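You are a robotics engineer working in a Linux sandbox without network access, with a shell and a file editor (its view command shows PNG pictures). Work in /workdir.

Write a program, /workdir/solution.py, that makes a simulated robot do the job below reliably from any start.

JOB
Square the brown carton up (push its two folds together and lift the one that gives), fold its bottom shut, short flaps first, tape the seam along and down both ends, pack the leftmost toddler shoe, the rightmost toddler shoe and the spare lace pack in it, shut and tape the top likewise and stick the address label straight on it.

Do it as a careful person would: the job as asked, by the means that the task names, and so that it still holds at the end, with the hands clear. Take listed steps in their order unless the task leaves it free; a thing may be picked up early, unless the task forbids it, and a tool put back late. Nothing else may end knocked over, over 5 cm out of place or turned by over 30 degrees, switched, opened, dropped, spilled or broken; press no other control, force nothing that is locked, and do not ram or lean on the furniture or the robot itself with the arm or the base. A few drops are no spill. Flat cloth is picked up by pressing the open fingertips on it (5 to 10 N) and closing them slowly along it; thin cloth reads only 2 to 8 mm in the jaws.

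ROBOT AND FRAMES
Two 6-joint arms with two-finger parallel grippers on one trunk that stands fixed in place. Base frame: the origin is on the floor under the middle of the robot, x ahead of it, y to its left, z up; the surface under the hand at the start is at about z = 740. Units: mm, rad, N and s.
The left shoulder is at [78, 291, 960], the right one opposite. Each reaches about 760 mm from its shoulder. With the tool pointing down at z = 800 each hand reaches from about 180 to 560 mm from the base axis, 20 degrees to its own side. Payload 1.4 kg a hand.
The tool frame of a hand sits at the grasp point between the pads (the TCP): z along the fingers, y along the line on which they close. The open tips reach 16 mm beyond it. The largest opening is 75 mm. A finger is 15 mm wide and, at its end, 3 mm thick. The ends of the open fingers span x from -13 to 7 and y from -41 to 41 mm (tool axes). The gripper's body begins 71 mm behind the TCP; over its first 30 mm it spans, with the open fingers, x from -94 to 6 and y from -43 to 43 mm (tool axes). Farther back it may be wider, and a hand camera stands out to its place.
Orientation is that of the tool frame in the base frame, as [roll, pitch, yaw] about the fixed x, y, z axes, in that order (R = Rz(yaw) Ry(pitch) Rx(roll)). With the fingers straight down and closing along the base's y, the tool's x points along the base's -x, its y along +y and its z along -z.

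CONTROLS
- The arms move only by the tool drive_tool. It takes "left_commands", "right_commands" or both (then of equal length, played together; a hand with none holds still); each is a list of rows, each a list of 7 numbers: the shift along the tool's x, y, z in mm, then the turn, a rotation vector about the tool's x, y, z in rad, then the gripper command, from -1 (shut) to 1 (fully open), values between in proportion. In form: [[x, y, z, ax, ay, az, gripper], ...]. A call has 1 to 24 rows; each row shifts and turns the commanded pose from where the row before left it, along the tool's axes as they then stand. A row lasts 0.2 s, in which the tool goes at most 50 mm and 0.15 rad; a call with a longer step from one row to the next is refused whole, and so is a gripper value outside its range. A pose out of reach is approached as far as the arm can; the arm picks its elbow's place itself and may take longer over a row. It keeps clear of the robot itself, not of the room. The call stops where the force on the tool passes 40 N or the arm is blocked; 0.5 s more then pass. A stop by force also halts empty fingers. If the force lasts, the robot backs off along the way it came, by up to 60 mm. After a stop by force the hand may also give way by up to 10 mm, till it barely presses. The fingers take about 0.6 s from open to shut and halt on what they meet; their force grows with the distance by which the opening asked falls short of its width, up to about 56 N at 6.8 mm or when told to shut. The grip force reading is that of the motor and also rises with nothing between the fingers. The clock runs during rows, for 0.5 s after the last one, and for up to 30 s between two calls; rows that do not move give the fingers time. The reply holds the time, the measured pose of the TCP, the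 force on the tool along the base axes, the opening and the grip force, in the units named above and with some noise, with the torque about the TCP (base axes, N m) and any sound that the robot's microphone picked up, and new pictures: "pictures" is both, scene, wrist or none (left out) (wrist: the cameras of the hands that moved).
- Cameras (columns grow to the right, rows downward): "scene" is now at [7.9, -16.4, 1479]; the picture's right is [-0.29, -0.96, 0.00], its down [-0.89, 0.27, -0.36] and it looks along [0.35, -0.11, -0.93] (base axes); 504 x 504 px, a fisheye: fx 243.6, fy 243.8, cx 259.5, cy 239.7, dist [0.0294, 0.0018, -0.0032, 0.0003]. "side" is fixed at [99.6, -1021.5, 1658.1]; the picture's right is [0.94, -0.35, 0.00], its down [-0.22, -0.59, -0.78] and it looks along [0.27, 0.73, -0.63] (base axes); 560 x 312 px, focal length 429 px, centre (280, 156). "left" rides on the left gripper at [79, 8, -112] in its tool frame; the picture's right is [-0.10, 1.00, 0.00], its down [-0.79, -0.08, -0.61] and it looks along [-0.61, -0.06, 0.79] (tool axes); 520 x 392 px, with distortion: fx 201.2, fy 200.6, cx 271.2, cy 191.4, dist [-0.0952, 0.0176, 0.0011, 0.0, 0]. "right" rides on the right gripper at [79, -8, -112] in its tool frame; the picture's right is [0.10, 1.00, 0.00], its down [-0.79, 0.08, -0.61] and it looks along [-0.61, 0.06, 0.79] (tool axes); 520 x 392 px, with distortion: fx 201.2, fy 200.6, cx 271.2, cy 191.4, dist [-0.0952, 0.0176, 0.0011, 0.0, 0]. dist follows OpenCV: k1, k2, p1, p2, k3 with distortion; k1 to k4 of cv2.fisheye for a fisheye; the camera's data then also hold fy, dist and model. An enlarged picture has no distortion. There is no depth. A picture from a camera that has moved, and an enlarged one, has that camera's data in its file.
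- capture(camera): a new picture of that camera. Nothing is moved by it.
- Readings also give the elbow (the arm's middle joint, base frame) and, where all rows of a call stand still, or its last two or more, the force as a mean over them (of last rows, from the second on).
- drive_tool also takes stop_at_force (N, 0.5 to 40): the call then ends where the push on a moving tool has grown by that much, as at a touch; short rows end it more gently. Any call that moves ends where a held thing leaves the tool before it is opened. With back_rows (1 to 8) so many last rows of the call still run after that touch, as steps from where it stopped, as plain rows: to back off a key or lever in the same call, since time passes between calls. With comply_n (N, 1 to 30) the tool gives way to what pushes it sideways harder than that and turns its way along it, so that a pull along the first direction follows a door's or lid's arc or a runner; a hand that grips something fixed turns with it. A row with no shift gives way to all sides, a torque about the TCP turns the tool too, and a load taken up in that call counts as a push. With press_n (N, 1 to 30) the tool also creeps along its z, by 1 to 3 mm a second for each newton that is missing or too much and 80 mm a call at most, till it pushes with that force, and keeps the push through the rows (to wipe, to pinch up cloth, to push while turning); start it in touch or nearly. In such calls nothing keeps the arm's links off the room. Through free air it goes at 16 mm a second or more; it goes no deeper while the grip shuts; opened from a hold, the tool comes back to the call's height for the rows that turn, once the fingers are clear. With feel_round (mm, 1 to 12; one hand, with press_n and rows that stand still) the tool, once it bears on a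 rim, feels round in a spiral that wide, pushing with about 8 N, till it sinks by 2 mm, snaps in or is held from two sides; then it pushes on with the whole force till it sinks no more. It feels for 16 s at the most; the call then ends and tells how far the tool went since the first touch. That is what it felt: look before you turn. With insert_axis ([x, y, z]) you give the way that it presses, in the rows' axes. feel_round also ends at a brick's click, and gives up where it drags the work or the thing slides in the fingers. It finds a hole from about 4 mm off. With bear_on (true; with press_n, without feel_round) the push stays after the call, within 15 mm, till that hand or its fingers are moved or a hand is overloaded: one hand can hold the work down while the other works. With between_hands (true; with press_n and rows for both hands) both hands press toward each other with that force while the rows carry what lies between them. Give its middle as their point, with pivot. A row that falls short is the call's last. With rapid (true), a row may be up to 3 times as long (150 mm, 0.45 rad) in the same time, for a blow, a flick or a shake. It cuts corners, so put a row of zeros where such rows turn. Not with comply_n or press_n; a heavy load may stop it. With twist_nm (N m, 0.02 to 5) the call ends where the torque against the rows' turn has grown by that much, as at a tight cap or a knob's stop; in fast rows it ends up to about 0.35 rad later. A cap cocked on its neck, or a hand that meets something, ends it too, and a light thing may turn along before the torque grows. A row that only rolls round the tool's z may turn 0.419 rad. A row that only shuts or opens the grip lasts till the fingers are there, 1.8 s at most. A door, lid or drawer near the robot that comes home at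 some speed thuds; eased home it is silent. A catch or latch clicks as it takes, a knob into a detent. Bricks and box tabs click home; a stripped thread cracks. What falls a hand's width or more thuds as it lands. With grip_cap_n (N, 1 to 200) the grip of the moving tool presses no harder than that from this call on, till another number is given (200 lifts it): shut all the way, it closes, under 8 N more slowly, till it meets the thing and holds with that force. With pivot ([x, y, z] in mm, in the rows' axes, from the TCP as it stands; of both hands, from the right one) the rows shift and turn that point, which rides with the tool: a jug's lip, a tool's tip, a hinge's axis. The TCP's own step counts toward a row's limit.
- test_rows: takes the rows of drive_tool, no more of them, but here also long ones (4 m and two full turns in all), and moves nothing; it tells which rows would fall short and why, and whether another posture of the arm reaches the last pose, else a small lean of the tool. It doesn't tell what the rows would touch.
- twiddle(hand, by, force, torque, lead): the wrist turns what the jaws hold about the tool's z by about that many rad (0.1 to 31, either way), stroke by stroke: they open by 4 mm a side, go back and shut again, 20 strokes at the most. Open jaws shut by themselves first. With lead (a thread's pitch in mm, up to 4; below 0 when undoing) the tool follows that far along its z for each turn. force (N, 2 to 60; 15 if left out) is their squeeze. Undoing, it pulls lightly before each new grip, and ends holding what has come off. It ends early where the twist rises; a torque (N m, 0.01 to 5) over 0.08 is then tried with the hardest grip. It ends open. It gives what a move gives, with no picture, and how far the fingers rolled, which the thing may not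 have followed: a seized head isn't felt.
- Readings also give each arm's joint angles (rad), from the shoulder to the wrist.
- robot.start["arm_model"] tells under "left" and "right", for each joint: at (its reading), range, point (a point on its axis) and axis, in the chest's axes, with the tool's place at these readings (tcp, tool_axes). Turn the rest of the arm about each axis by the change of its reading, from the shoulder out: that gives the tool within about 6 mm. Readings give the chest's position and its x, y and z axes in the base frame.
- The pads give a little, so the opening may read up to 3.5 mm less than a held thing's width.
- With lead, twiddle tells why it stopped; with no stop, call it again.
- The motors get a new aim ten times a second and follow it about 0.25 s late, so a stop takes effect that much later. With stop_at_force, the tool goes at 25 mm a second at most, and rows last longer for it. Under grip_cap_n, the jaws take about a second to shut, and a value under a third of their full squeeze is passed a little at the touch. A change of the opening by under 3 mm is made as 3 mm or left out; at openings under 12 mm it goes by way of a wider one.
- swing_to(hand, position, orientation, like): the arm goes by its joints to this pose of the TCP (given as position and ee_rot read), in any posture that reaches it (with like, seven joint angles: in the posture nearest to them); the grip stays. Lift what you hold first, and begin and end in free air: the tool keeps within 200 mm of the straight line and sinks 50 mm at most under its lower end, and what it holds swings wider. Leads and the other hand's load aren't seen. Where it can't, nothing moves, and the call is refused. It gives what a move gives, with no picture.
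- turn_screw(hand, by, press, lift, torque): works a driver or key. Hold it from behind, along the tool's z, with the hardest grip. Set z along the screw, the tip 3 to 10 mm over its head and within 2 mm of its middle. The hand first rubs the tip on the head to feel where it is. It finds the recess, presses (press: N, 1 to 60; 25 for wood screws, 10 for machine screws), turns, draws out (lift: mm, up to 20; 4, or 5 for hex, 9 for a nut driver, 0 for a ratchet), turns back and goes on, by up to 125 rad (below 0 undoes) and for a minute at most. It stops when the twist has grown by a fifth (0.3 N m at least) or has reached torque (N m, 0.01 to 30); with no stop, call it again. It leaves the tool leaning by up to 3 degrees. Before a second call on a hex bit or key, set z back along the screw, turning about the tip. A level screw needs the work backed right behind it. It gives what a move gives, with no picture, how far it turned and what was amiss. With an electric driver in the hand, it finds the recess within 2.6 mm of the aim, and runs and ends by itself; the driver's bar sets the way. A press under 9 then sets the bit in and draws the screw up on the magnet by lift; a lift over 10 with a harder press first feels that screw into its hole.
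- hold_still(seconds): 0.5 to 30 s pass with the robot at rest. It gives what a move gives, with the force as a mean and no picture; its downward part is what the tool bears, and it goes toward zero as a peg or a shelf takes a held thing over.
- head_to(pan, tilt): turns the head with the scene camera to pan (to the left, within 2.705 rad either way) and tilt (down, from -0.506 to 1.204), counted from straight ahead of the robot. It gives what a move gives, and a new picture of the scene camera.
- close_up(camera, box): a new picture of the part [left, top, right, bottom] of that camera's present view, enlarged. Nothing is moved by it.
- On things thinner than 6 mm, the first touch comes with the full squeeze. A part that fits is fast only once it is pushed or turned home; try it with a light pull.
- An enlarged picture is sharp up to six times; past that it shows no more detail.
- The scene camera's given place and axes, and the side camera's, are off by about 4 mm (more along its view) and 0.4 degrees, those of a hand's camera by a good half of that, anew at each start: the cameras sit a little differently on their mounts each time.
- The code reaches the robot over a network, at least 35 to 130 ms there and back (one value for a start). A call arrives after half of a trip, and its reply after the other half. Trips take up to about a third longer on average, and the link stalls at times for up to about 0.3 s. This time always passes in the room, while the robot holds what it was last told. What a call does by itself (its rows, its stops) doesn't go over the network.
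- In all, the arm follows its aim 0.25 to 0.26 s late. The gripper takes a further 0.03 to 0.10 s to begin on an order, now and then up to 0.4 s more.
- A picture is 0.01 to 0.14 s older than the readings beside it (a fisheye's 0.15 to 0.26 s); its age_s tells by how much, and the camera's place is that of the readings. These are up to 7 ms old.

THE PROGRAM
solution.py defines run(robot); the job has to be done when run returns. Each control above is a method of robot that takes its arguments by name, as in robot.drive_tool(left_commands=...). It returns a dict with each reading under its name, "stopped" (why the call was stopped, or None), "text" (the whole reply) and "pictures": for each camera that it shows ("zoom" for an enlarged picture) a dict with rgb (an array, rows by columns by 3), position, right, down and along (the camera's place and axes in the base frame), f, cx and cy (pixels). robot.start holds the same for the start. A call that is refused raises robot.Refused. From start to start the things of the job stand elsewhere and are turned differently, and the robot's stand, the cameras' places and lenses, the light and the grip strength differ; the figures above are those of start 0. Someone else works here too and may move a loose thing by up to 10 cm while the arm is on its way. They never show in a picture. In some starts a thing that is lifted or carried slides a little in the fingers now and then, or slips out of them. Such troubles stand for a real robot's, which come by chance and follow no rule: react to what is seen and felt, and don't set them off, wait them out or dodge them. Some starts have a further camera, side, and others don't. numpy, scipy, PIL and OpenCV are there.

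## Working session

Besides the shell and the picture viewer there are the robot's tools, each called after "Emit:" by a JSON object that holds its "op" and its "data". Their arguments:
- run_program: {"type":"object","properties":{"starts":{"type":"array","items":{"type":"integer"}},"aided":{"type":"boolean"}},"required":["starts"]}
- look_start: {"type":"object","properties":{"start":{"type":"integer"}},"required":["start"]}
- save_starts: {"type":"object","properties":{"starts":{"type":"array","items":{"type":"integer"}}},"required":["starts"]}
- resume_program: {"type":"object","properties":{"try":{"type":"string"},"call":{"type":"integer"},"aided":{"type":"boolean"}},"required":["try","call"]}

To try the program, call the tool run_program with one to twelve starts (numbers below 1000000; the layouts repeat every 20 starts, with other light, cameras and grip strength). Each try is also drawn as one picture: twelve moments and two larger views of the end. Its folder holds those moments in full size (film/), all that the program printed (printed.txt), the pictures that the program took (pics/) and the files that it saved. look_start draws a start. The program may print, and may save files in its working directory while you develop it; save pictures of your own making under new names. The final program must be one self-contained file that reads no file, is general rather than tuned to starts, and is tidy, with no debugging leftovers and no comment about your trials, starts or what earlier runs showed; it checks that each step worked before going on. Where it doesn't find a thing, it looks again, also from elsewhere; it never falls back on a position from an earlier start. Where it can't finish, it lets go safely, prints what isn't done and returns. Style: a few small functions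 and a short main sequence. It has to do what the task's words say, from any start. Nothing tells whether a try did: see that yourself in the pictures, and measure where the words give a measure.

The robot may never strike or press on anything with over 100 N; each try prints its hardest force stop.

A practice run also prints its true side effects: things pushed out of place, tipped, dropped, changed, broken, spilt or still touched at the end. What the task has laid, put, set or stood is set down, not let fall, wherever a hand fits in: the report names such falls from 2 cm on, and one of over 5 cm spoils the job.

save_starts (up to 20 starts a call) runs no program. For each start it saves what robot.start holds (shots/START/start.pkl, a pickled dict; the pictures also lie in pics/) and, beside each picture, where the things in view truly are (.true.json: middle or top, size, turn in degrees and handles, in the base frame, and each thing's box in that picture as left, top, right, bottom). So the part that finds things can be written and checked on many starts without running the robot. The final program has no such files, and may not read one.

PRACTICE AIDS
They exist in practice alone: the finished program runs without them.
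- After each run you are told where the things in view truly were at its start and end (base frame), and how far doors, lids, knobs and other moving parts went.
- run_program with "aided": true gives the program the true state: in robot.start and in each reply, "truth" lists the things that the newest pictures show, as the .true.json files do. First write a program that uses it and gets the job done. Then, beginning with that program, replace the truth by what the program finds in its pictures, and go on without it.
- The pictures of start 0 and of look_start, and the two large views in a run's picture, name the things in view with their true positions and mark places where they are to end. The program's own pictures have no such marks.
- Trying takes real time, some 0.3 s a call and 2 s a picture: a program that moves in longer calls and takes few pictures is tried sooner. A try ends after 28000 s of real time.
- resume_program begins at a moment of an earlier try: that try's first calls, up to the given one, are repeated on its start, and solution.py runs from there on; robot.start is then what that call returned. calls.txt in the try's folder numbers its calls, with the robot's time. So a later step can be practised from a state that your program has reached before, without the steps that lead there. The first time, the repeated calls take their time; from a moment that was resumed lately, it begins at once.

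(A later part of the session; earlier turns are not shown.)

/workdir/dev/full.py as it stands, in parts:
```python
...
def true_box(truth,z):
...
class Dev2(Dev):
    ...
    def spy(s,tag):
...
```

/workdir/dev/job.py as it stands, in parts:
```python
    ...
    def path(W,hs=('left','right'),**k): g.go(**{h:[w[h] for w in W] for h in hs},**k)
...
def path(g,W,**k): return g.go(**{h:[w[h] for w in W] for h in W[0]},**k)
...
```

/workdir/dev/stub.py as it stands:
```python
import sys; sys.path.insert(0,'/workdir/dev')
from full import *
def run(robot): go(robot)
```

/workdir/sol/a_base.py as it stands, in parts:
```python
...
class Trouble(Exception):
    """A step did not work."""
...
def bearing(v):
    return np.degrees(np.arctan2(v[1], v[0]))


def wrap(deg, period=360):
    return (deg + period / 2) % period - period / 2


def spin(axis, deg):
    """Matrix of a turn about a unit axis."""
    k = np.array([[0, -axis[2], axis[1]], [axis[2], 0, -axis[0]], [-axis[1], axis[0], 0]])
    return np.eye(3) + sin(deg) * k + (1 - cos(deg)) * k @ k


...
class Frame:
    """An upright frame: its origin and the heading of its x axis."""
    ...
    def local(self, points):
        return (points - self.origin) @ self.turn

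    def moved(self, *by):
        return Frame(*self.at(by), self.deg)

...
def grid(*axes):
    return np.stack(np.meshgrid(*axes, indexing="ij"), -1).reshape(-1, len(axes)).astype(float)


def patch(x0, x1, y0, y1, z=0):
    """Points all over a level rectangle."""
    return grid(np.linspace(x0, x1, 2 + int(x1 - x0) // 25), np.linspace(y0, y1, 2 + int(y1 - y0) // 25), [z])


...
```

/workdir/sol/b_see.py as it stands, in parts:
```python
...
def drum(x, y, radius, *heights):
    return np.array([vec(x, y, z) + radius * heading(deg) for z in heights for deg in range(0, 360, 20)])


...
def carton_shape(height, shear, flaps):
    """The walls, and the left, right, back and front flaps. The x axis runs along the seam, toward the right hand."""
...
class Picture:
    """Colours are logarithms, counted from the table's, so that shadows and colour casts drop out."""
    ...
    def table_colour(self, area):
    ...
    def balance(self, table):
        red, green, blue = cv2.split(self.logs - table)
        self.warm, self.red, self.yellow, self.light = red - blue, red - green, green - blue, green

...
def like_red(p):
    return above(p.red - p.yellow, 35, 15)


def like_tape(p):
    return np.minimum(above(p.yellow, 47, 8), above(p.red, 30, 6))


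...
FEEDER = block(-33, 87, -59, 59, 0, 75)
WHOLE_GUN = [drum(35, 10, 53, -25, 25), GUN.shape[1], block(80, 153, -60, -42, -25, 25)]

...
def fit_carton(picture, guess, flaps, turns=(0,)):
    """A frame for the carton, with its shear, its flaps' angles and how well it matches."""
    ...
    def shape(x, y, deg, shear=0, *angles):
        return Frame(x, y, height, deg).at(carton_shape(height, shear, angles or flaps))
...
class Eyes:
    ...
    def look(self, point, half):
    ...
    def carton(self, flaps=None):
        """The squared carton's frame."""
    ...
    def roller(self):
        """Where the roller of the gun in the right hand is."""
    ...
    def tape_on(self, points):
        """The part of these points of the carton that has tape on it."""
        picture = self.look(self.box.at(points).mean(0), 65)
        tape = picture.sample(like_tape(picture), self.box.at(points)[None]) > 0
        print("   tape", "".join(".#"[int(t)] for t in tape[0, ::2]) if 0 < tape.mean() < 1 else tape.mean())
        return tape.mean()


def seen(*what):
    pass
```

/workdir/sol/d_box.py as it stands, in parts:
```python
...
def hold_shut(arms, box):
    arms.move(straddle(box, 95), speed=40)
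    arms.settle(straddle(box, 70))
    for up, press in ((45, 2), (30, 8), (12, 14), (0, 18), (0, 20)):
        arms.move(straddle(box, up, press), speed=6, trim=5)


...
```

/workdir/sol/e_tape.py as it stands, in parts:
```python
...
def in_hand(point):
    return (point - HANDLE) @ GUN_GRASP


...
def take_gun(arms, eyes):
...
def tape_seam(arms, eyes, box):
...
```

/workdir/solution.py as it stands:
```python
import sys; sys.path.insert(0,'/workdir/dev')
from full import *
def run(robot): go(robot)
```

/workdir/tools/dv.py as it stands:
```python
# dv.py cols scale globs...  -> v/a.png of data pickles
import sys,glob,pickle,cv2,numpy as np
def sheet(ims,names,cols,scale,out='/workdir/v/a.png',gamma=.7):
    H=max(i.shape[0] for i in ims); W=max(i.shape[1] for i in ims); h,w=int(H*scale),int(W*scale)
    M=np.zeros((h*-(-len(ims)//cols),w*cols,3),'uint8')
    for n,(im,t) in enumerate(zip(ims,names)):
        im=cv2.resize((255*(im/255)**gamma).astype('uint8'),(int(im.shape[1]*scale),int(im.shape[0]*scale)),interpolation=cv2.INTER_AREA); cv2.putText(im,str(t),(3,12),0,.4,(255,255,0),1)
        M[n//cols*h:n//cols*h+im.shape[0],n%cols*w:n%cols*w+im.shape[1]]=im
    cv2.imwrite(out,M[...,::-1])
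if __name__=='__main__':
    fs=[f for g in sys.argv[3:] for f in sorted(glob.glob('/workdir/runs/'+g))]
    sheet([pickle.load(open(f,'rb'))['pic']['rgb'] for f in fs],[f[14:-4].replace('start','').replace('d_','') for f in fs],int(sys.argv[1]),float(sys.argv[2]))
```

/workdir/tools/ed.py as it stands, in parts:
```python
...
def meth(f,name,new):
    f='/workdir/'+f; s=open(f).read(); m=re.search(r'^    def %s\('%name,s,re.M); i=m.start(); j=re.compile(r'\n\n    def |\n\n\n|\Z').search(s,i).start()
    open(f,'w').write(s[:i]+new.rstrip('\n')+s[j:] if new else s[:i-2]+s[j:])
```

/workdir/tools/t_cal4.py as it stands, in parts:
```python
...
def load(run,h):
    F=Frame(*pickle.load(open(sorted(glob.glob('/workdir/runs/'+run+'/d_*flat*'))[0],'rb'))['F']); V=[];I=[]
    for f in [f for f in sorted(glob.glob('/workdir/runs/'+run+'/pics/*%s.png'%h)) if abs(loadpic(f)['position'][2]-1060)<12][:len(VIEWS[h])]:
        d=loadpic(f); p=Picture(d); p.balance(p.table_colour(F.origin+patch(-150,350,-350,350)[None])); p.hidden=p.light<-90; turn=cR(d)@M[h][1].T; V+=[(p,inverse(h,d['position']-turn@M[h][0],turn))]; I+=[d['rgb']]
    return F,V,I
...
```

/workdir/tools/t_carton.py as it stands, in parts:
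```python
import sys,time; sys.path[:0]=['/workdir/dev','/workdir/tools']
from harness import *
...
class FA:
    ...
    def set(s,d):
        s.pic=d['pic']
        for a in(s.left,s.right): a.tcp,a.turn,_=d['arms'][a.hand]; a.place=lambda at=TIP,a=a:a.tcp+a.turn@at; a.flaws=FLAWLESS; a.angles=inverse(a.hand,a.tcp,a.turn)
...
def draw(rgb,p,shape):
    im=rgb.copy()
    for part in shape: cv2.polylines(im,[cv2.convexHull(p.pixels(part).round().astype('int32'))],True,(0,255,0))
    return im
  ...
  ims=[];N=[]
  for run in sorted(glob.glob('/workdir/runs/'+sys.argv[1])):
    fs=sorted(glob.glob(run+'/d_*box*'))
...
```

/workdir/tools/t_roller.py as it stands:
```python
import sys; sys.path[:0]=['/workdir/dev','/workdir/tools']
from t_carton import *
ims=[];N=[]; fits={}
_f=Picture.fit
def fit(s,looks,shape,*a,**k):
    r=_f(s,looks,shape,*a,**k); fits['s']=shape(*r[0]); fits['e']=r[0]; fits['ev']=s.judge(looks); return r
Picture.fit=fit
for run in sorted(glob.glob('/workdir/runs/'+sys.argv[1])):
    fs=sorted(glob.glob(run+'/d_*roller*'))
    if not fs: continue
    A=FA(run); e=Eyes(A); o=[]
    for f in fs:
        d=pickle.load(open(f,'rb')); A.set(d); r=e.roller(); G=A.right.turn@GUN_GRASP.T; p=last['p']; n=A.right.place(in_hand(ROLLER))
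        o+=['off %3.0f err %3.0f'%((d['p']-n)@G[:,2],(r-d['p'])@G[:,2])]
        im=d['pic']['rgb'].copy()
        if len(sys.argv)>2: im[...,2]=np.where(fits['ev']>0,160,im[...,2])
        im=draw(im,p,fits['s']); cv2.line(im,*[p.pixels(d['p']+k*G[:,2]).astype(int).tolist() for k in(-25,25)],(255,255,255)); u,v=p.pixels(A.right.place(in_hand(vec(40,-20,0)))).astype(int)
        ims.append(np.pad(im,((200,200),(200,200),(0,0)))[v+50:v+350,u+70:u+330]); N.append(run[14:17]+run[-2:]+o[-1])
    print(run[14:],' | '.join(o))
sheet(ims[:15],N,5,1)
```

View /workdir/v/a.png

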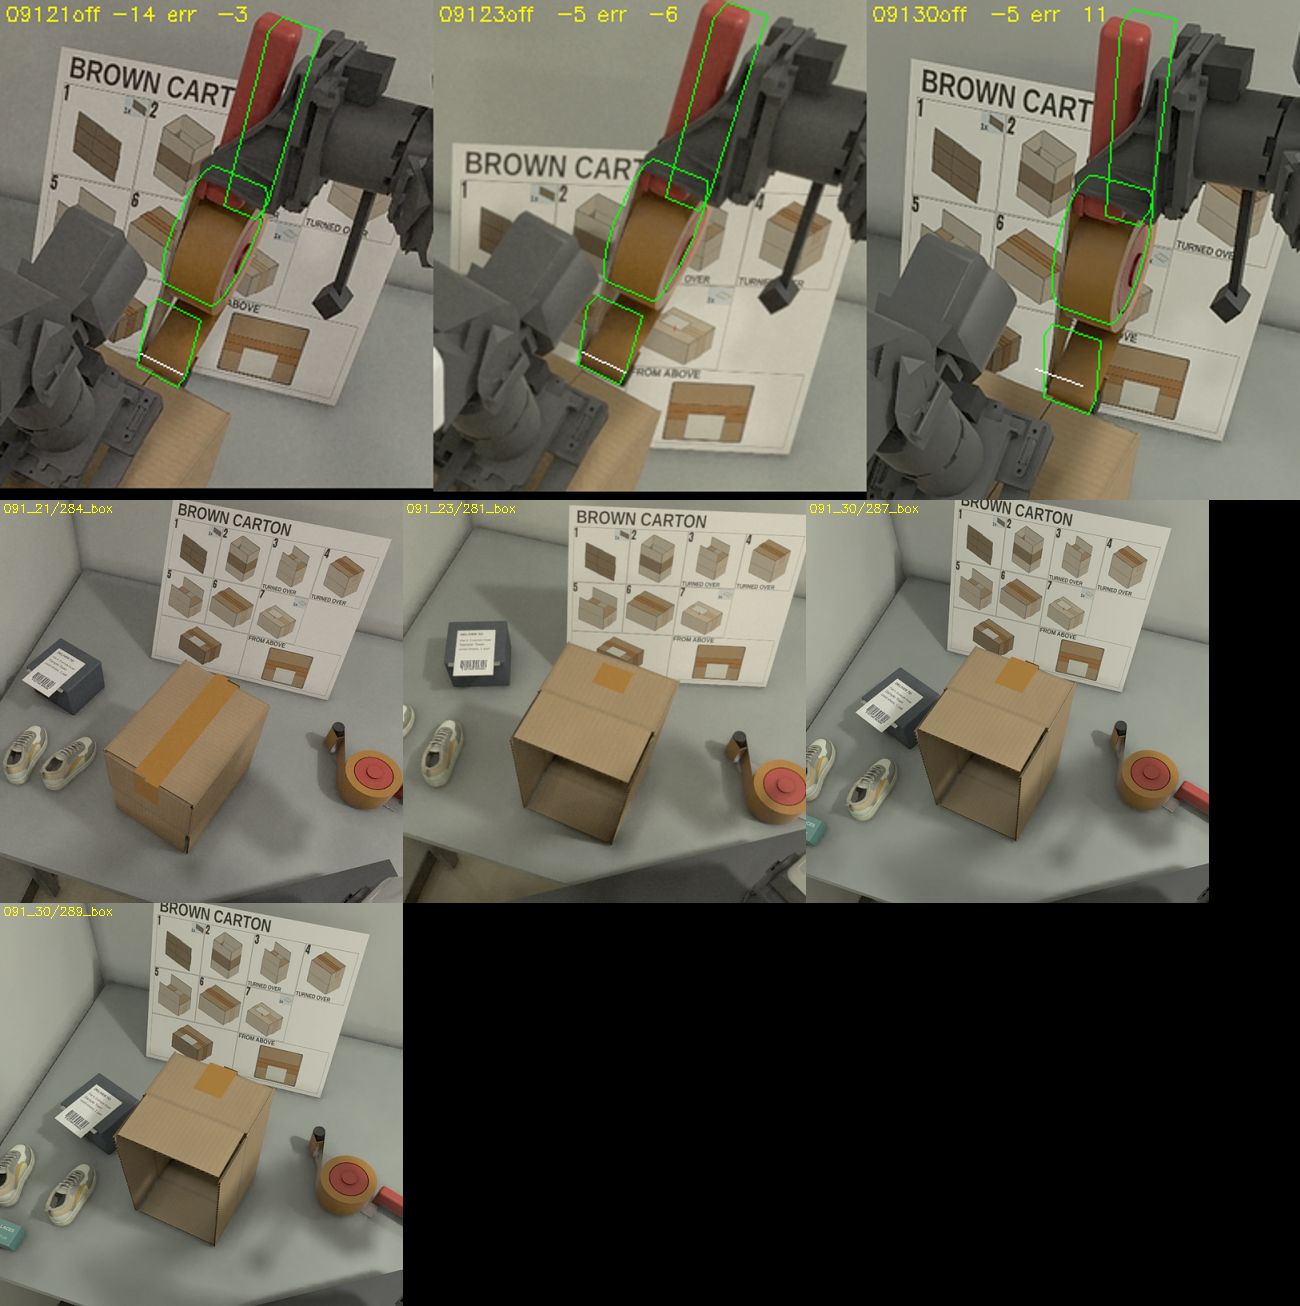

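```bash
cd /workdir; tools/e <<'E'
sub(B,"[drum(35, 10, 53, -25, 25), GUN.shape[1], block","[drum(35, 10, 53, -25, 25), GUN.shape[1] - 29 * Z, block")
E
python3 tools/t_roller.py '091*'; python3 tools/t_roller.py '08[6-9]*'
tools/e <<'E'
meth(B,'roller','''    def roller(self):
        """Where the roller of the gun in the right hand is."""
        arm = self.arms.right

        def place(points, along, across, deg):
            return arm.tcp + (in_hand(points + vec(along, 0, across)) @ spin(Y, deg)) @ arm.turn.T
        picture = self.look(arm.place(in_hand(NIL)), 80)
        picture.hidden &= picture.warm < 12
        slip, match = picture.fit(lambda p: np.maximum(like_red(p), like_tape(p)), lambda *e: [place(p, *e) for p in WHOLE_GUN],
                                  NIL, vec(6, 6, 3), trust=40)
        seen("roller", picture, place(ROLLER, *slip), 1, match)
        if match < 0.45:
            raise Trouble("the tape gun isn't in the hand as it should be")
        return place(ROLLER, *slip)
''')
E
python3 tools/t_roller.py '08[6-9]*';python3 tools/t_roller.py '091*'; 
```

```text
lint done
091_start21 off -14 err   9
091_start23 off  -5 err   7
091_start30 off  -5 err  21
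087_start21 off  -1 err   9
087_start24 off  11 err   4
087_start30 off  -1 err  26
lint done
087_start21 off  -1 err   4
087_start24 off  11 err  -2
087_start30 off  -1 err  21
091_start21 off -14 err   1
091_start23 off  -5 err   0
091_start30 off  -5 err  16
```

View /workdir/v/a.png

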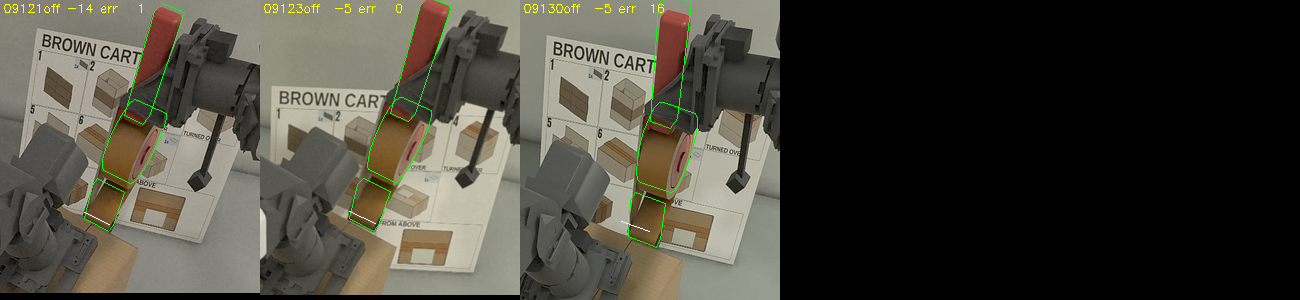

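```bash
cd /workdir; cat > tools/t_held.py <<'E'
import sys; sys.path[:0]=['/workdir/dev','/workdir/tools']
from t_carton import *
from full import true_box
ims=[];N=[]
for f in sorted(glob.glob('/workdir/runs/'+sys.argv[1]+'/d_*_left.pkl')):
    d=pickle.load(open(f,'rb')); tcp,turn,_=d['arms']['left']; p=Picture(d['pic'])
    ax=Rotation.from_matrix(np.array([[-.1,1,0],[-.79,-.08,-.61],[-.61,-.06,.79]]).T).as_matrix()
    p.eye,p.axes=tcp+turn@vec(79,8,-112),turn@ax
    n=int(f.split('_')[-2]); d2=pickle.load(open(f.replace('%03d_left'%n,'%03d_spy'%(n+1)),'rb')); t=true_box(d2['truth'],876); T=Frame(*t['c'][:2],876,wrap(bearing(t['a'])+55,180)-55)
    p.balance(p.table_colour(T.origin*[1,1,0]+740*Z+patch(-150,350,-350,350)[None])); p.hidden=p.light<-90
    F=fit_carton(p,T.moved(5,12,0),SHUT); print(f[14:],T.local(F.origin)[:2],'%.1f'%(F.deg-T.deg),F.shear.round(),F.flaps.round(),'%.2f'%F.match)
    ims.append(draw(d['pic']['rgb'],p,F.at(carton_shape(876,F.shear,F.flaps)))); N.append(f[14:26])
    A=FA(os.path.dirname(f)); e=Eyes(A); A.set(d2); e.box=T.moved(5,12,0); p=e.look(T.origin,75); F=fit_carton(p,e.box,SHUT); print('     head',T.local(F.origin)[:2],'%.1f'%(F.deg-T.deg),F.shear.round(),F.flaps.round(),'%.2f'%F.match)
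    ims.append(draw(d2['pic']['rgb'],p,F.at(carton_shape(876,F.shear,F.flaps)))); N.append(f[14:26])
sheet(ims,N,4,.6)
E
python3 tools/t_held.py '091*'
```

```text
091_start21/d_208_left.pkl [11515.1 -2316.2] 26.7 0.0 [90. 90. 90. 90.] 0.00
     head [-3.3 -0.7] 0.5 2.0 [89. 89. 94. 97.] 0.77
091_start23/d_189_left.pkl [34170.9 -7659.4] -90.2 0.0 [90. 90. 90. 90.] 0.00
     head [-0.9  1.8] 0.2 1.0 [85. 85. 94. 99.] 0.75
091_start30/d_196_left.pkl [2128.8 -832. ] -18.7 0.0 [90. 90. 90. 90.] 0.00
     head [-8.3 -9.2] -1.4 0.0 [ 87.  88.  96. 100.] 0.73
```

View /workdir/v/a.png

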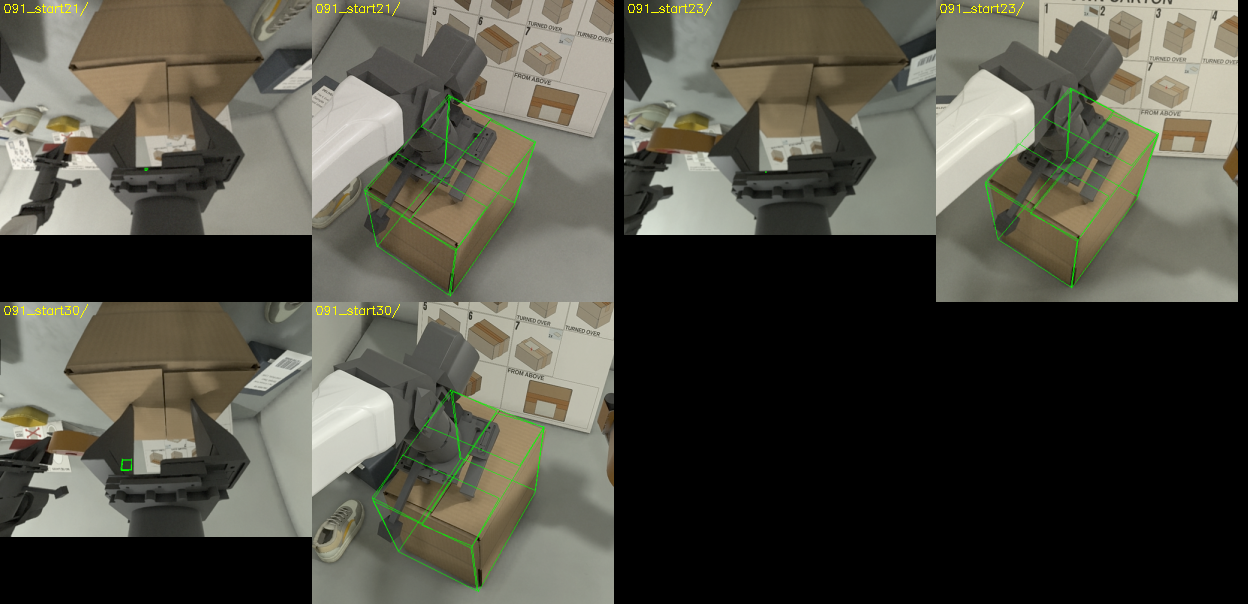

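```bash
cd /workdir; grep -c ERR runs/091_start30/printed.txt; grep ERR runs/091_start30/printed.txt | head -5; tools/e <<'E'
sub(T,'''    box = eyes.carton()
    gun = take_gun(arms, eyes)
    hold_shut(arms, box)
    spy("left")
    spy("box")
    tape_seam(arms, eyes, box)
''','''    gun = take_gun(arms, eyes)
    hold_shut(arms, eyes.carton())
    tape_seam(arms, eyes, eyes.carton(SHUT))
''')
sub(D,'''    eyes.carton()
    if eyes.tape_on(grid([-124], [-8, 8], range(-45, -15, 5))) < 0.2:
        eyes.box = box
        raise Trouble("the carton hasn't turned")
''','''    eyes.carton()
''')
sub(D,"push=6.0","push=7.5")
E
cp dev/stub.py solution.py
```

```text
7
   box (319,-28,829,-92) th89  ERR [ 7. -3.] -1
   box (461,-101,876,-43) th90 lb95 ERR [2. 0.] 3
   box (461,-101,876,-43) th90 lb95 ERR [3. 0.] 3
   box (472,-100,876,-38) th90 lb95 ERR [ 4. -0.] 3
   box (472,-100,876,-38) th90 lb95 ERR [2. 0.] 2
lint done
```

Emit:
{"op": "run_program", "data": {"starts": [22,23,41,44], "aided": true}}

```text
start 22: the program ran to its end; ended at 820 s after 432 calls; force stops 0; side effects: shoe carton left top is still touched; picture: runs/093_start22/film.png
truly, at the start (base frame, mm): toddler shoe middle [526.0, -23.0, 771.0], turned -140.0 degrees; brown carton inside top [263.0, -156.0, 828.0], turned -143.0 degrees; toddler shoe middle [455.0, -77.0, 771.0], turned -146.0 degrees; spare lace pack middle [412.0, 104.0, 754.0], turned 46.0 degrees; address label middle [584.0, -180.0, 815.0], turned -143.0 degrees; brown carton left top flap middle [372.0, -241.0, 749.0], turned to 0.0 degrees (shut 90.0, open 0.0); brown carton left wall middle [318.0, -170.0, 749.0], turned to 2.0 degrees (shut 90.0, open 0.0); brown carton front top flap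 middle [347.0, -266.0, 742.0], turned to 0.0 degrees (shut 90.0, open 0.0); brown carton left bottom flap middle [263.0, -98.0, 749.0], turned to 0.0 degrees (shut 90.0, open 0.0); brown carton front bottom flap middle [233.0, -116.0, 742.0], turned to 0.0 degrees (shut 90.0, open 0.0); brown carton back top flap middle [212.0, -369.0, 752.0], turned to 0.0 degrees (shut 90.0, open 0.0); brown carton back wall middle [155.0, -294.0, 752.0], turned to 178.0 degrees (shut 90.0, open 0.0); brown carton back bottom flap middle [98.0, -220.0, 752.0], turned to 0.0 degrees (shut 90.0, open 0.0); label feeder middle [599.0, -201.0, 777.0], turned -143.0 degrees; carton leaflet middle [482.0, -583.0, 873.0], turned -143.0 degrees
truly, at the end (base frame, mm): brown carton middle [309.0, -311.0, 792.0], turned 119.0 degrees; toddler shoe middle [433.0, -281.0, 779.0], turned -150.0 degrees; brown carton inside top [385.0, -270.0, 748.0], turned 119.0 degrees; toddler shoe middle [379.0, -321.0, 779.0], turned -153.0 degrees; spare lace pack middle [410.0, 105.0, 754.0], turned 47.0 degrees; address label middle [584.0, -180.0, 815.0], turned -143.0 degrees; brown carton left top flap middle [420.0, -338.0, 829.0], turned to 103.6 degrees (shut 90.0, open 0.0); brown carton front top flap middle [309.0, -311.0, 886.0], turned to 0.6 degrees (shut 90.0, open 0.0); brown carton left wall middle [442.0, -374.0, 792.0], turned to 87.8 degrees (shut 90.0, open 0.0); brown carton right top flap middle [329.0, -168.0, 881.0], turned to 12.8 degrees (shut 90.0, open 0.0); brown carton left bottom flap middle [420.0, -337.0, 745.0], turned to 89.8 degrees (shut 90.0, open 0.0); brown carton front bottom flap middle [346.0, -291.0, 742.0], turned to 90.1 degrees (shut 90.0, open 0.0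); brown carton back bottom flap middle [420.0, -243.0, 742.0], turned to 90.1 degrees (shut 90.0, open 0.0); brown carton back wall middle [458.0, -222.0, 792.0], turned to 92.2 degrees (shut 90.0, open 0.0); brown carton back top flap middle [458.0, -222.0, 886.0], turned to -0.7 degrees (shut 90.0, open 0.0); brown carton right bottom flap middle [347.0, -197.0, 745.0], turned to 89.8 degrees (shut 90.0, open 0.0)
truly, parts that move: brown carton left top flap turns from 90 (shut) to 0 (open) degrees: 0 at the start, -1.4 to 103.6 on the way, 103.6 at the end; brown carton left wall turns from 90 (shut) to 0 (open) degrees: 2 at the start, 2 to 135 on the way, 87.8 at the end; brown carton front top flap turns from 90 (shut) to 0 (open) degrees: 0 at the start, 0 to 1.9 on the way, 0.6 at the end; brown carton left bottom flap turns from 90 (shut) to 0 (open) degrees: 0 at the start, 0 to 164.8 on the way, 89.8 at the end; brown carton front bottom flap turns from 90 (shut) to 0 (open) degrees: 0 at the start, 0 to 90.4 on the way, 90.1 at the end; brown carton back top flap turns from 90 (shut) to 0 (open) degrees: 0 at the start, -0.7 to 2.6 on the way, -0.7 at the end; brown carton back wall turns from 90 (shut) to 0 (open) degrees: 178 at the start, 45 to 178 on the way, 92.2 at the end; brown carton back bottom flap turns from 90 (shut) to 0 (open) degrees: 0 at the start, -30.7 to 90.3 on the way, 90.1 at the end
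76,-59) th90 bb44 lb98 rb92
   box (370,-266,876,-59) th90 bb44 lb98 rb92 q1.00/0.79
   box (376,-261,877,-59) th89 bb44 lb98 rb92 q1.00/0.78
    > (388,-256,884,-58) th88 bb44 fb83 lb98 rb92
    > (388,-254,876,-57) th88 bb44 fb46 lb98 rb92
== 8roll_flap: call 197 t389
   box (388,-254,876,-57) th88 bb44 fb46 lb98 rb92
   r tape gun err [-8.  0. -1.] 
   box? (388,-256,876,-57) [97. 87. 46. 47.] 
   box (387,-254,876,-57) th88 bb90 fb90 lb98 rb92
   roller off -17 err 5 m0.73
   ! 275 heard: snap
    > (395,-256,876,-53) th88 bb90 fb90 lb98 rb92
    > (395,-256,876,-53) th88 bb90 fb90 lb98 rb92
    > (395,-256,876,-53) th88 bb90 fb90 lb98 rb92
   box (395,-256,876,-53) th88 bb90 fb90 lb98 rb92
   tape 1.0
== 9tape: call 292 t558
    > c [ 398. -252.  877.] phi -0 b 0
    > c [ 374. -243.  912.] phi 76 b -6
    > c [ 395. -270.  865.] phi 92 b 0
   box (397,-276,864,-147) th88 bb90 fb90 lb95 rb90 ERR [-2.  1.] 86
   tape 0.0
== 10turn_on_end: call 309 t591
   box (397,-276,864,-147) th88 bb90 fb90 lb95 rb90 ERR [-2.  0.] 85
    > c [ 397. -276.  864.] phi 90 b 0
    > c [ 322. -212.  794.] phi -180 b -1
   box (321,-212,792,-59) th88 fb90 lb94
== 11turn_on_bottom: call 323 t619
   l shoe err [  8.  -7. -13.] 
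   l shoe err [ 20. -33. -49.]  q0.88/0.62
   tilt 44 miss [-3.1 -0.3 -1.3]
   width 46.9
   in [ 1.8  0.1 -2.3]
   down [-0.7  0.9 -2.1]
    in box [(37, 27, -13, 4), (-45, 190, -21, 0), (-215, 244, -38, 0)]
== 12pack: call 342 t658
   box (331,-212,792,-56) th88 fb90 lb90
   l shoe err [ 3. -2.  4.] 
   tilt 44 miss [-0.3 -1.6  0.5]
   width 46.0
   in [-0.3  0.9 -5.7]
   down [-0.1  1.1 -2.7]
    in box [(37, 37, -13, 4), (45, -30, -13, 0), (-215, 247, -38, 0)]
== 13pack: call 361 t697
   box (330,-214,792,-56) th88 fb90 lb90
   l lace pack err [ 4.  1. -1.] 
   tilt 44 miss [ 1.2 -0.7 -1.9]
   width 61.8
   in [ 1.1  4.5 -7.6]
   down [ 0.4  2.2 -5.2]
    in box [(37, 37, -13, 4), (45, -30, -13, 0), (-217, 246, -38, 0)]
== 14pack: call 380 t737
   box (371,-246,792,-58) th88 bb90 fb90 lb90
    > (403,-292,796,-60) th88 bb90 lb90 lt7 rb90 rt29
== 15fold_left_flap: call 406 t781
   box (384,-267,792,-60) th88 fb90 lb90 rb90 rt13
    > (384,-267,792,-61) th88 bb90 lb90 lt96 rb90 rt14
== 16fold_right_flap: call 422 t806
   box (384,-267,792,-61) th88 fb90 lb90 lt50 rb90 rt13 q1.00/0.76
    > (384,-267,792,-61) th88 bb90 fb90 lb90 lt86 rt13
TROUBLE the right hand doesn't bear where it should
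    > (383,-267,792,-61) th88 bb90 fb90 lb90 lt104 rb90 rt13

start 23: the program ran to its end; ended at 758 s after 413 calls; force stops 0; side effects: shoe carton left top is still touched; picture: runs/093_start23/film.png
truly, at the start (base frame, mm): brown carton middle [405.0, -44.0, 742.0], turned -102.0 degrees; toddler shoe middle [570.0, 231.0, 771.0], turned -128.0 degrees; brown carton inside top [362.0, -34.0, 828.0], turned -102.0 degrees; toddler shoe middle [501.0, 129.0, 771.0], turned -113.0 degrees; spare lace pack middle [434.0, 261.0, 754.0], turned -31.0 degrees; address label middle [673.0, 30.0, 815.0], turned -102.0 degrees; red tape gun middle [242.0, -484.0, 769.0], turned 49.0 degrees; brown carton left bottom flap middle [325.0, 9.0, 749.0], turned to 0.0 degrees (shut 90.0, open 0.0); brown carton right wall middle [362.0, -244.0, 745.0], turned to 2.0 degrees (shut 90.0, open 0.0); brown carton right bottom flap middle [274.0, -225.0, 745.0], turned to -0.0 degrees (shut 90.0, open 0.0); brown carton left wall middle [413.0, -9.0, 749.0], turned to 2.0 degrees (shut 90.0, open 0.0); brown carton back wall middle [369.0, -210.0, 752.0], turned to 178.0 degrees (shut 90.0, open 0.0); brown carton back bottom flap middle [278.0, -190.0, 752.0], turned to 0.0 degrees (shut 90.0, open 0.0); brown carton front bottom flap middle [313.0, -24.0, 742.0], turned to 0.0 degrees (shut 90.0, open 0.0); shoe wipe middle [165.0, -674.0, 747.0], its own corners [[159.0, -665.0, 749.0], [160.0, -677.0, 744.0], [172.0, -684.0, 746.0], [173.0, -676.0, 741.0]], 49% lying open; brown carton back top flap middle [461.0, -230.0, 752.0], turned to 0.0 degrees (shut 90.0, open 0.0)
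truly, at the end (base frame, mm): brown carton middle [375.0, -238.0, 792.0], turned 127.0 degrees; toddler shoe middle [492.0, -192.0, 778.0], turned -141.0 degrees; brown carton inside top [444.0, -186.0, 748.0], turned 127.0 degrees; toddler shoe middle [442.0, -233.0, 778.0], turned -147.0 degrees; spare lace pack middle [495.0, -240.0, 788.0], turned -50.0 degrees; address label middle [673.0, 30.0, 815.0], turned -102.0 degrees; brown carton left top flap middle [489.0, -248.0, 830.0], turned to 102.2 degrees (shut 90.0, open 0.0); brown carton front top flap middle [375.0, -238.0, 886.0], turned to 0.3 degrees (shut 90.0, open 0.0); brown carton left wall middle [515.0, -281.0, 792.0], turned to 87.8 degrees (shut 90.0, open 0.0); brown carton right top flap middle [375.0, -93.0, 881.0], turned to 12.5 degrees (shut 90.0, open 0.0); brown carton left bottom flap middle [488.0, -247.0, 745.0], turned to 89.8 degrees (shut 90.0, open 0.0); brown carton front bottom flap middle [409.0, -212.0, 742.0], turned to 90.1 degrees (shut 90.0, open 0.0); brown carton back bottom flap middle [475.0, -155.0, 742.0], turned to 90.1 degrees (shut 90.0, open 0.0); brown carton back top flap middle [510.0, -129.0, 886.0], turned to -0.2 degrees (shut 90.0, open 0.0); brown carton back wall middle [510.0, -129.0, 792.0], turned to 92.2 degrees (shut 90.0, open 0.0); brown carton right bottom flap middle [397.0, -119.0, 745.0], turned to 89.8 degrees (shut 90.0, open 0.0)
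truly, parts that move: brown carton left bottom flap turns from 90 (shut) to 0 (open) degrees: 0 at the start, 0 to 163.6 on the way, 89.8 at the end; brown carton right wall turns from 90 (shut) to 0 (open) degrees: 2 at the start, 2 to 89.8 on the way, 87.8 at the end; brown carton right bottom flap turns from 90 (shut) to 0 (open) degrees: -0 at the start, -0.4 to 160.9 on the way, 89.8 at the end; brown carton left wall turns from 90 (shut) to 0 (open) degrees: 2 at the start, 2 to 135 on the way, 87.8 at the end; brown carton back wall turns from 90 (shut) to 0 (open) degrees: 178 at the start, 45 to 178 on the way, 92.2 at the end; brown carton back bottom flap turns from 90 (shut) to 0 (open) degrees: 0 at the start, -28.2 to 90.3 on the way, 90.1 at the end; brown carton front bottom flap turns from 90 (shut) to 0 (open) degrees: 0 at the start, 0 to 90.4 on the way, 90.1 at the end; brown carton back top flap turns from 90 (shut) to 0 (open) degrees: 0 at the start, -0.2 to 1.5 on the way, -0.2 at the end
 > (426,-188,876,-47) th89 bb46 lb96 rb92
== 7roll_flap: call 162 t313
   box (425,-188,876,-47) th89 lb96 rb92
   box (427,-187,876,-48) th89 bb46 lb96 rb92 q1.00/0.79
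    > (430,-187,881,-48) th90 bb46 fb84 lb102 rb92
    > (433,-187,876,-47) th88 bb46 fb47 lb96 rb92
== 8roll_flap: call 177 t345
   box (433,-187,876,-47) th88 fb47 lb96 rb92
   r tape gun err [ -3. -11.  -1.] 
   box (432,-188,876,-47) th88 bb90 fb90 lb96 rb92
   roller off -9 err -4 m0.71
   ! 255 heard: snap
    > (434,-188,876,-46) th88 bb90 fb90 lb96 rb92
    > (434,-188,876,-46) th88 bb90 fb90 lb96 rb92
    > (434,-188,876,-46) th88 bb90 fb90 lb96 rb92
   box (434,-189,876,-46) th88 fb90 lb96 rb92
   tape 1.0
== 9tape: call 270 t506
    > c [ 435. -188.  877.] phi -0 b -0
    > c [ 406. -157.  906.] phi 86 b -4
    > c [ 449. -193.  866.] phi 93 b 0
   box (449,-195,864,-146) th88 fb90 lb94 ERR [-2.  1.] -86
   tape 0.0
== 10turn_on_end: call 287 t538
   box (449,-195,864,-146) th88 fb90 lb94 ERR [-3.  1.] -86
    > c [ 447. -194.  866.] phi 91 b -1
    > c [ 380. -128.  793.] phi -180 b 0
   box (379,-128,792,-51) th88 
== 11turn_on_bottom: call 302 t566
   l shoe err [15. -1.  7.] 
   l shoe err [  7. -10.   7.]  q0.95/0.62
   l shoe err [12.  2. -6.]  q1.06/0.62
   l shoe err [ 9. -8.  6.]  q0.72/0.59
   tilt 36 miss [-1.4  1.2 -5.3]
   width 47.1
   in [ 0.   1.5 -7.7]
   down [-1.6  1.4 -3. ]
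    in box [(38, 30, -13, 4), (-123, 245, -21, 0), (-268, 276, -38, 0)]
== 12pack: call 324 t607
   box (388,-121,792,-51) th88 
   l shoe err [10. -2.  5.] 
   tilt 36 miss [-0.  -0.8 -0.9]
   width 46.7
   in [-2.2  2.2 -6.7]
   down [-0.9 -0.2 -1.6]
    in box [(36, 34, -13, 4), (39, -28, -13, 4), (-273, 275, -38, 0)]
== 13pack: call 343 t643
   box (387,-124,792,-52) th88 
   l lace pack err [21. -2. -1.] 
   tilt 40 miss [ 2.5 -2.  -7.6]
   width 44.8
   in [ 1.3 -1.5  0.5]
   down [-2.7  3.6 -7.2]
    in box [(38, 35, -13, 0), (42, -28, -13, 0), (79, 9, 4, 22)]
== 14pack: call 361 t678
   box (426,-164,792,-50) th88 bb90 fb90 lb90
    > (460,-201,796,-53) th88 lb90 lt6 rb90 rt29
== 15fold_left_flap: call 385 t720
   box (446,-187,792,-52) th88 lb90 rb90 rt12 q1.00/0.79
    > (442,-184,792,-53) th88 fb90 lb90 lt95 rb90 rt12
== 16fold_right_flap: call 403 t745
   box (442,-184,792,-53) th88 lb90 lt49 rb90 rt12 q1.00/0.74
    > (442,-184,792,-53) th88 bb90 fb90 lb90 lt85 rt12
TROUBLE the right hand doesn't bear where it should
    > (442,-184,792,-53) th88 bb90 fb90 lb90 lt102 rb90 rt12

start 41: the program ran to its end; ended at 830 s after 429 calls; force stops 0; side effects: shoe carton left top is still touched; picture: runs/093_start41/film.png
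truly, at the start (base frame, mm): toddler shoe middle [593.0, 121.0, 771.0], turned -120.0 degrees; brown carton inside top [451.0, -115.0, 828.0], turned -148.0 degrees; toddler shoe middle [548.0, 36.0, 771.0], turned -142.0 degrees; spare lace pack middle [519.0, 246.0, 754.0], turned -28.0 degrees; address label middle [738.0, 28.0, 815.0], turned -142.0 degrees; brown carton back bottom flap middle [281.0, -163.0, 752.0], turned to 0.0 degrees (shut 90.0, open 0.0); brown carton right bottom flap middle [253.0, -185.0, 745.0], turned to -0.0 degrees (shut 90.0, open 0.0); brown carton back wall middle [331.0, -243.0, 752.0], turned to 178.0 degrees (shut 90.0, open 0.0); brown carton left bottom flap middle [457.0, -58.0, 749.0], turned to 0.0 degrees (shut 90.0, open 0.0); brown carton front bottom flap middle [425.0, -73.0, 742.0], turned to 0.0 degrees (shut 90.0, open 0.0); brown carton back top flap middle [381.0, -323.0, 752.0], turned to 0.0 degrees (shut 90.0, open 0.0); brown carton left wall middle [505.0, -134.0, 749.0], turned to 2.0 degrees (shut 90.0, open 0.0); brown carton front top flap middle [525.0, -233.0, 742.0], turned to 0.0 degrees (shut 90.0, open 0.0); brown carton left top flap middle [552.0, -211.0, 749.0], turned to 0.0 degrees (shut 90.0, open 0.0)
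truly, at the end (base frame, mm): brown carton middle [370.0, -296.0, 792.0], turned 146.0 degrees; toddler shoe middle [473.0, -219.0, 777.0], turned -125.0 degrees; brown carton inside top [419.0, -224.0, 748.0], turned 146.0 degrees; toddler shoe middle [435.0, -279.0, 778.0], turned -125.0 degrees; spare lace pack middle [483.0, -262.0, 787.0], turned -32.0 degrees; address label middle [738.0, 28.0, 815.0], turned -142.0 degrees; brown carton left top flap middle [482.0, -268.0, 829.0], turned to 103.1 degrees (shut 90.0, open 0.0); brown carton back wall middle [463.0, -149.0, 792.0], turned to 92.2 degrees (shut 90.0, open 0.0); brown carton back bottom flap middle [439.0, -184.0, 742.0], turned to 90.0 degrees (shut 90.0, open 0.0); brown carton front top flap middle [370.0, -296.0, 886.0], turned to 0.3 degrees (shut 90.0, open 0.0); brown carton left wall middle [517.0, -291.0, 792.0], turned to 87.8 degrees (shut 90.0, open 0.0); brown carton left bottom flap middle [481.0, -268.0, 745.0], turned to 89.7 degrees (shut 90.0, open 0.0); brown carton right bottom flap middle [352.0, -177.0, 745.0], turned to 89.8 degrees (shut 90.0, open 0.0); brown carton front bottom flap middle [395.0, -260.0, 742.0], turned to 90.0 degrees (shut 90.0, open 0.0); brown carton right wall middle [316.0, -154.0, 792.0], turned to 87.8 degrees (shut 90.0, open 0.0); brown carton back top flap middle [462.0, -150.0, 886.0], turned to 1.4 degrees (shut 90.0, open 0.0)
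truly, parts that move: brown carton back bottom flap turns from 90 (shut) to 0 (open) degrees: 0 at the start, -28.2 to 90.4 on the way, 90 at the end; brown carton right bottom flap turns from 90 (shut) to 0 (open) degrees: -0 at the start, -1.3 to 162.8 on the way, 89.8 at the end; brown carton back wall turns from 90 (shut) to 0 (open) degrees: 178 at the start, 45 to 178 on the way, 92.2 at the end; brown carton left bottom flap turns from 90 (shut) to 0 (open) degrees: 0 at the start, 0 to 162.1 on the way, 89.7 at the end; brown carton front bottom flap turns from 90 (shut) to 0 (open) degrees: 0 at the start, 0 to 90.4 on the way, 90 at the end; brown carton back top flap turns from 90 (shut) to 0 (open) degrees: 0 at the start, -0.1 to 1.9 on the way, 1.4 at the end; brown carton left wall turns from 90 (shut) to 0 (open) degrees: 2 at the start, 2 to 135 on the way, 87.8 at the end; brown carton front top flap turns from 90 (shut) to 0 (open) degrees: 0 at the start, -0.3 to 2.5 on the way, 0.3 at the end
6 rb94
== 7roll_flap: call 171 t349
   box (422,-187,876,-46) th89 lb96 rb94
   box (423,-186,876,-46) th89 bb45 lb96 rb94 q1.00/0.78
   box (429,-181,876,-50) th90 bb45 lb96 rb94 q1.00/0.76
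    > (439,-178,884,-47) th89 bb45 fb82 lb96 rb94
    > (436,-176,876,-48) th88 bb45 fb46 lb96 rb94
== 8roll_flap: call 188 t384
   box (435,-176,876,-48) th88 fb46 rb94
   r tape gun err [-0. -3. -1.] 
   box (436,-176,876,-48) th88 bb90 fb90 lb96 rb94
   roller off -3 err 1 m0.68
   ! 265 heard: snap
    > (439,-176,876,-46) th88 bb90 fb90 lb96 rb94
    > (439,-176,876,-46) th88 bb90 fb90 lb96 rb94
    > (439,-176,876,-46) th88 bb90 fb90 lb96 rb94
   box (439,-176,876,-46) th88 fb90 rb94
   tape 1.0
== 9tape: call 280 t551
    > c [ 440. -174.  877.] phi -0 b -0
    > c [ 450. -199.  937.] phi 49 b -5
    > c [ 489. -236.  904.] phi 65 b 0
   box (457,-209,864,-146) th88 fb90 lb94 ERR [-2.  1.] -85
   tape 0.0
== 10turn_on_end: call 295 t582
   box (457,-209,864,-146) th88 fb90 lb94 ERR [-1.  1.] -85
    > c [ 454. -205.  866.] phi 92 b -1
    > c [ 377. -137.  792.] phi -180 b 0
   box (377,-137,792,-51) th88 
== 11turn_on_bottom: call 310 t610
   l shoe err [1. 1. 0.] 
   l shoe err [-0.  1.  4.] 
   tilt 36 miss [ 1.3 -0.4  0.7]
   width 45.4
   in [ 1.6 -0.2 -3.3]
   down [-2.6  1.5 -3.3]
    in box [(47, 31, -13, 0), (-30, 233, -21, 0)]
== 12pack: call 329 t651
   box (392,-139,792,-49) th88 
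   l shoe err [-1.  4.  4.] 
   tilt 36 miss [-0.5 -2.8 -0.7]
   width 44.2
   in [-0.5 -1.5 -0.4]
   down [ 0.9  1.3 -2.3]
    in box [(47, 32, -13, 0), (49, -32, -13, 0)]
== 13pack: call 348 t690
   box (393,-146,792,-49) th88 
   l lace pack err [ 6.  0. -1.] 
   tilt 40 miss [ 0.5 -1.6  0.1]
   width 44.0
   in [-1.2  4.3 -9.1]
   down [-1.3  2.8 -9.3]
    in box [(46, 32, -13, 0), (49, -33, -13, 0), (79, 4, 7, 21)]
== 14pack: call 365 t726
   box (394,-147,792,-49) th88 
   box (425,-169,792,-50) th88 bb90 fb90 lb90 rb90
    > (461,-211,794,-52) th88 bb90 lb90 lt6 rb90 rt28
== 15fold_left_flap: call 391 t771
   box (449,-204,792,-54) th88 fb90 lb90 rb90 rt12 q1.00/0.78
    > (451,-206,792,-55) th88 fb90 lb90 lt97 rb90 rt13
== 16fold_right_flap: call 408 t796
   box (451,-206,792,-55) th88 fb90 lb90 lt50 rb90 rt13 q1.00/0.72
    > (451,-206,792,-55) th88 bb90 fb90 lb90 lt86 rt13
   bear right 22 [0.2 1.5 0.5]
    > (416,-222,792,-34) th88 bb90 fb90 lb90 lt103 rt13
TROUBLE the left hand doesn't bear where it should
    > (416,-222,792,-34) th88 bb90 fb90 lb90 lt103 rt13

start 44: the program ran to its end; ended at 487 s after 263 calls; force stops 0; side effects: shoe carton back bottom is still touched; parcel gun is still touched; picture: runs/093_start44/film.png
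truly, at the start (base frame, mm): toddler shoe middle [625.0, 13.0, 771.0], turned -142.0 degrees; brown carton inside top [355.0, -106.0, 828.0], turned -145.0 degrees; toddler shoe middle [551.0, -38.0, 771.0], turned -148.0 degrees; spare lace pack middle [563.0, 138.0, 754.0], turned -80.0 degrees; address label middle [675.0, -147.0, 815.0], turned -145.0 degrees; brown carton back wall middle [241.0, -239.0, 752.0], turned to 178.0 degrees (shut 90.0, open 0.0); brown carton back top flap middle [294.0, -317.0, 752.0], turned to 0.0 degrees (shut 90.0, open 0.0); brown carton front top flap middle [434.0, -220.0, 742.0], turned to 0.0 degrees (shut 90.0, open 0.0); brown carton left wall middle [409.0, -123.0, 749.0], turned to 2.0 degrees (shut 90.0, open 0.0); brown carton left top flap middle [460.0, -197.0, 749.0], turned to 0.0 degrees (shut 90.0, open 0.0); brown carton back bottom flap middle [187.0, -162.0, 752.0], turned to 0.0 degrees (shut 90.0, open 0.0); brown carton front bottom flap middle [327.0, -66.0, 742.0], turned to 0.0 degrees (shut 90.0, open 0.0); brown carton left bottom flap middle [359.0, -49.0, 749.0], turned to 0.0 degrees (shut 90.0, open 0.0); label feeder middle [689.0, -168.0, 777.0], turned -145.0 degrees; carton leaflet middle [553.0, -544.0, 873.0], turned -145.0 degrees; red tape gun middle [107.0, -543.0, 769.0], turned 35.0 degrees
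truly, at the end (base frame, mm): brown carton middle [257.0, -245.0, 879.0], turned -41.0 degrees; toddler shoe middle [625.0, 13.0, 771.0], turned -142.0 degrees; brown carton inside top [314.0, -180.0, 924.0], turned -41.0 degrees; toddler shoe middle [551.0, -38.0, 771.0], turned -148.0 degrees; spare lace pack middle [563.0, 138.0, 754.0], turned -80.0 degrees; address label middle [675.0, -147.0, 815.0], turned -145.0 degrees; brown carton back bottom flap middle [389.0, -84.0, 956.0], turned to -52.3 degrees (shut 90.0, open 0.0); red tape gun middle [417.0, -242.0, 1028.0], turned -146.0 degrees; brown carton back wall middle [365.0, -109.0, 879.0], turned to 87.9 degrees (shut 90.0, open 0.0); brown carton right bottom flap middle [381.0, -239.0, 892.0], turned to 138.0 degrees (shut 90.0, open 0.0); brown carton front bottom flap middle [279.0, -223.0, 960.0], turned to 45.3 degrees (shut 90.0, open 0.0); brown carton right wall middle [404.0, -256.0, 876.0], turned to 92.1 degrees (shut 90.0, open 0.0); brown carton left bottom flap middle [253.0, -125.0, 924.0], turned to 95.1 degrees (shut 90.0, open 0.0); brown carton back top flap middle [362.0, -109.0, 786.0], turned to 2.0 degrees (shut 90.0, open 0.0); brown carton left wall middle [218.0, -98.0, 883.0], turned to 92.1 degrees (shut 90.0, open 0.0); brown carton right top flap middle [402.0, -255.0, 786.0], turned to -0.1 degrees (shut 90.0, open 0.0)
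truly, parts that move: brown carton back wall turns from 90 (shut) to 0 (open) degrees: 178 at the start, 45 to 178 on the way, 87.9 at the end; brown carton back top flap turns from 90 (shut) to 0 (open) degrees: 0 at the start, -1.9 to 3 on the way, 2 at the end; brown carton front top flap turns from 90 (shut) to 0 (open) degrees: 0 at the start, -0.1 to 2.3 on the way, 1.2 at the end; brown carton left wall turns from 90 (shut) to 0 (open) degrees: 2 at the start, 2 to 135 on the way, 92.1 at the end; brown carton left top flap turns from 90 (shut) to 0 (open) degrees: 0 at the start, 0 to 3.1 on the way, 1.4 at the end; brown carton back bottom flap turns from 90 (shut) to 0 (open) degrees: 0 at the start, -52.9 to 81.3 on the way, -52.3 at the end; brown carton front bottom flap turns from 90 (shut) to 0 (open) degrees: 0 at the start, 0 to 82 on the way, 45.3 at the end; brown carton left bottom flap turns from 90 (shut) to 0 (open) degrees: 0 at the start, 0 to 165.7 on the way, 95.1 at the end
   z label err [-5. -3.  1.]  q1.31/0.64
   z tape gun err [ 65.  23. -11.]  q0.43/0.00
   z tape gun err [ 65.  23. -11.]  q0.43/0.00
   r tape gun err [18. 19. -1.] 
== 0look_round: call 11 t8
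   left 0.1 0.7 -0.2 -4.7 0.8 6.8 -25.9 3.5 0.6 0.8 -2.0 0.92
== 1calibrate: call 28 t33
   right -0.1 0.4 0.4 -4.1 0.0 0.6 -24.6 -5.9 -6.2 0.8 -1.9 0.94
== 2calibrate: call 46 t63
   span 16.5 -23.879315022075616
   box (314,-181,829,-88) th87 
== 3square_up: call 104 t199
   box (426,-179,876,-47) th80 
== 4stand_up: call 118 t228
   box (419,-190,876,-41) th84 bb-9
   box (431,-183,876,-48) th90 bb-9 lb28
    > (435,-189,879,-46) th87 bb-9 lb166
== 5fold_left_flap: call 150 t283
   box (424,-186,876,-46) th88 bb-9 lb106
    > (424,-188,876,-44) th89 bb-9 lb94 rb99
    > (424,-192,876,-42) th90 bb-11 lb161 rb160
== 6fold_right_flap: call 176 t324
   box (418,-193,876,-44) th88 lb102 rb102
   box (420,-192,877,-43) th88 lb96 rb94
   box (426,-186,877,-48) th88 lb96 rb92
    > (428,-190,880,-49) th88 bb81 lb96 rb92
    > (428,-188,876,-49) th89 bb45 lb96 rb92
== 7roll_flap: call 193 t358
   box (428,-189,876,-49) th89 lb96 rb92
   box (433,-185,876,-49) th88 bb45 lb96 rb92 q1.00/0.76
    > (442,-184,885,-47) th88 bb45 fb82 lb96 rb92
    > (438,-183,876,-48) th88 bb45 fb46 lb96 rb92
== 8roll_flap: call 209 t390
   box (438,-183,876,-48) th88 fb46 rb92
   r tape gun err [-8. -1. -1.] 
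   box (435,-186,876,-51) th90  ERR [2. 5.] 4
   box (416,-198,876,-42) th88 bb46 fb46 lb95 rb92
   roller off -16 err -1 m0.70
   ! 255 heard: snap
   ! 262 stops so far: 1 stopped in row 19 (right hand): the arm was blocked; the commanded pose is now the measured one
TROUBLE stopped in row 19 (right hand): the arm was blocked; the commanded pose is now the measured one
    > (311,-177,879,-40) th92 bb-52 fb45 lb95 rb138
```

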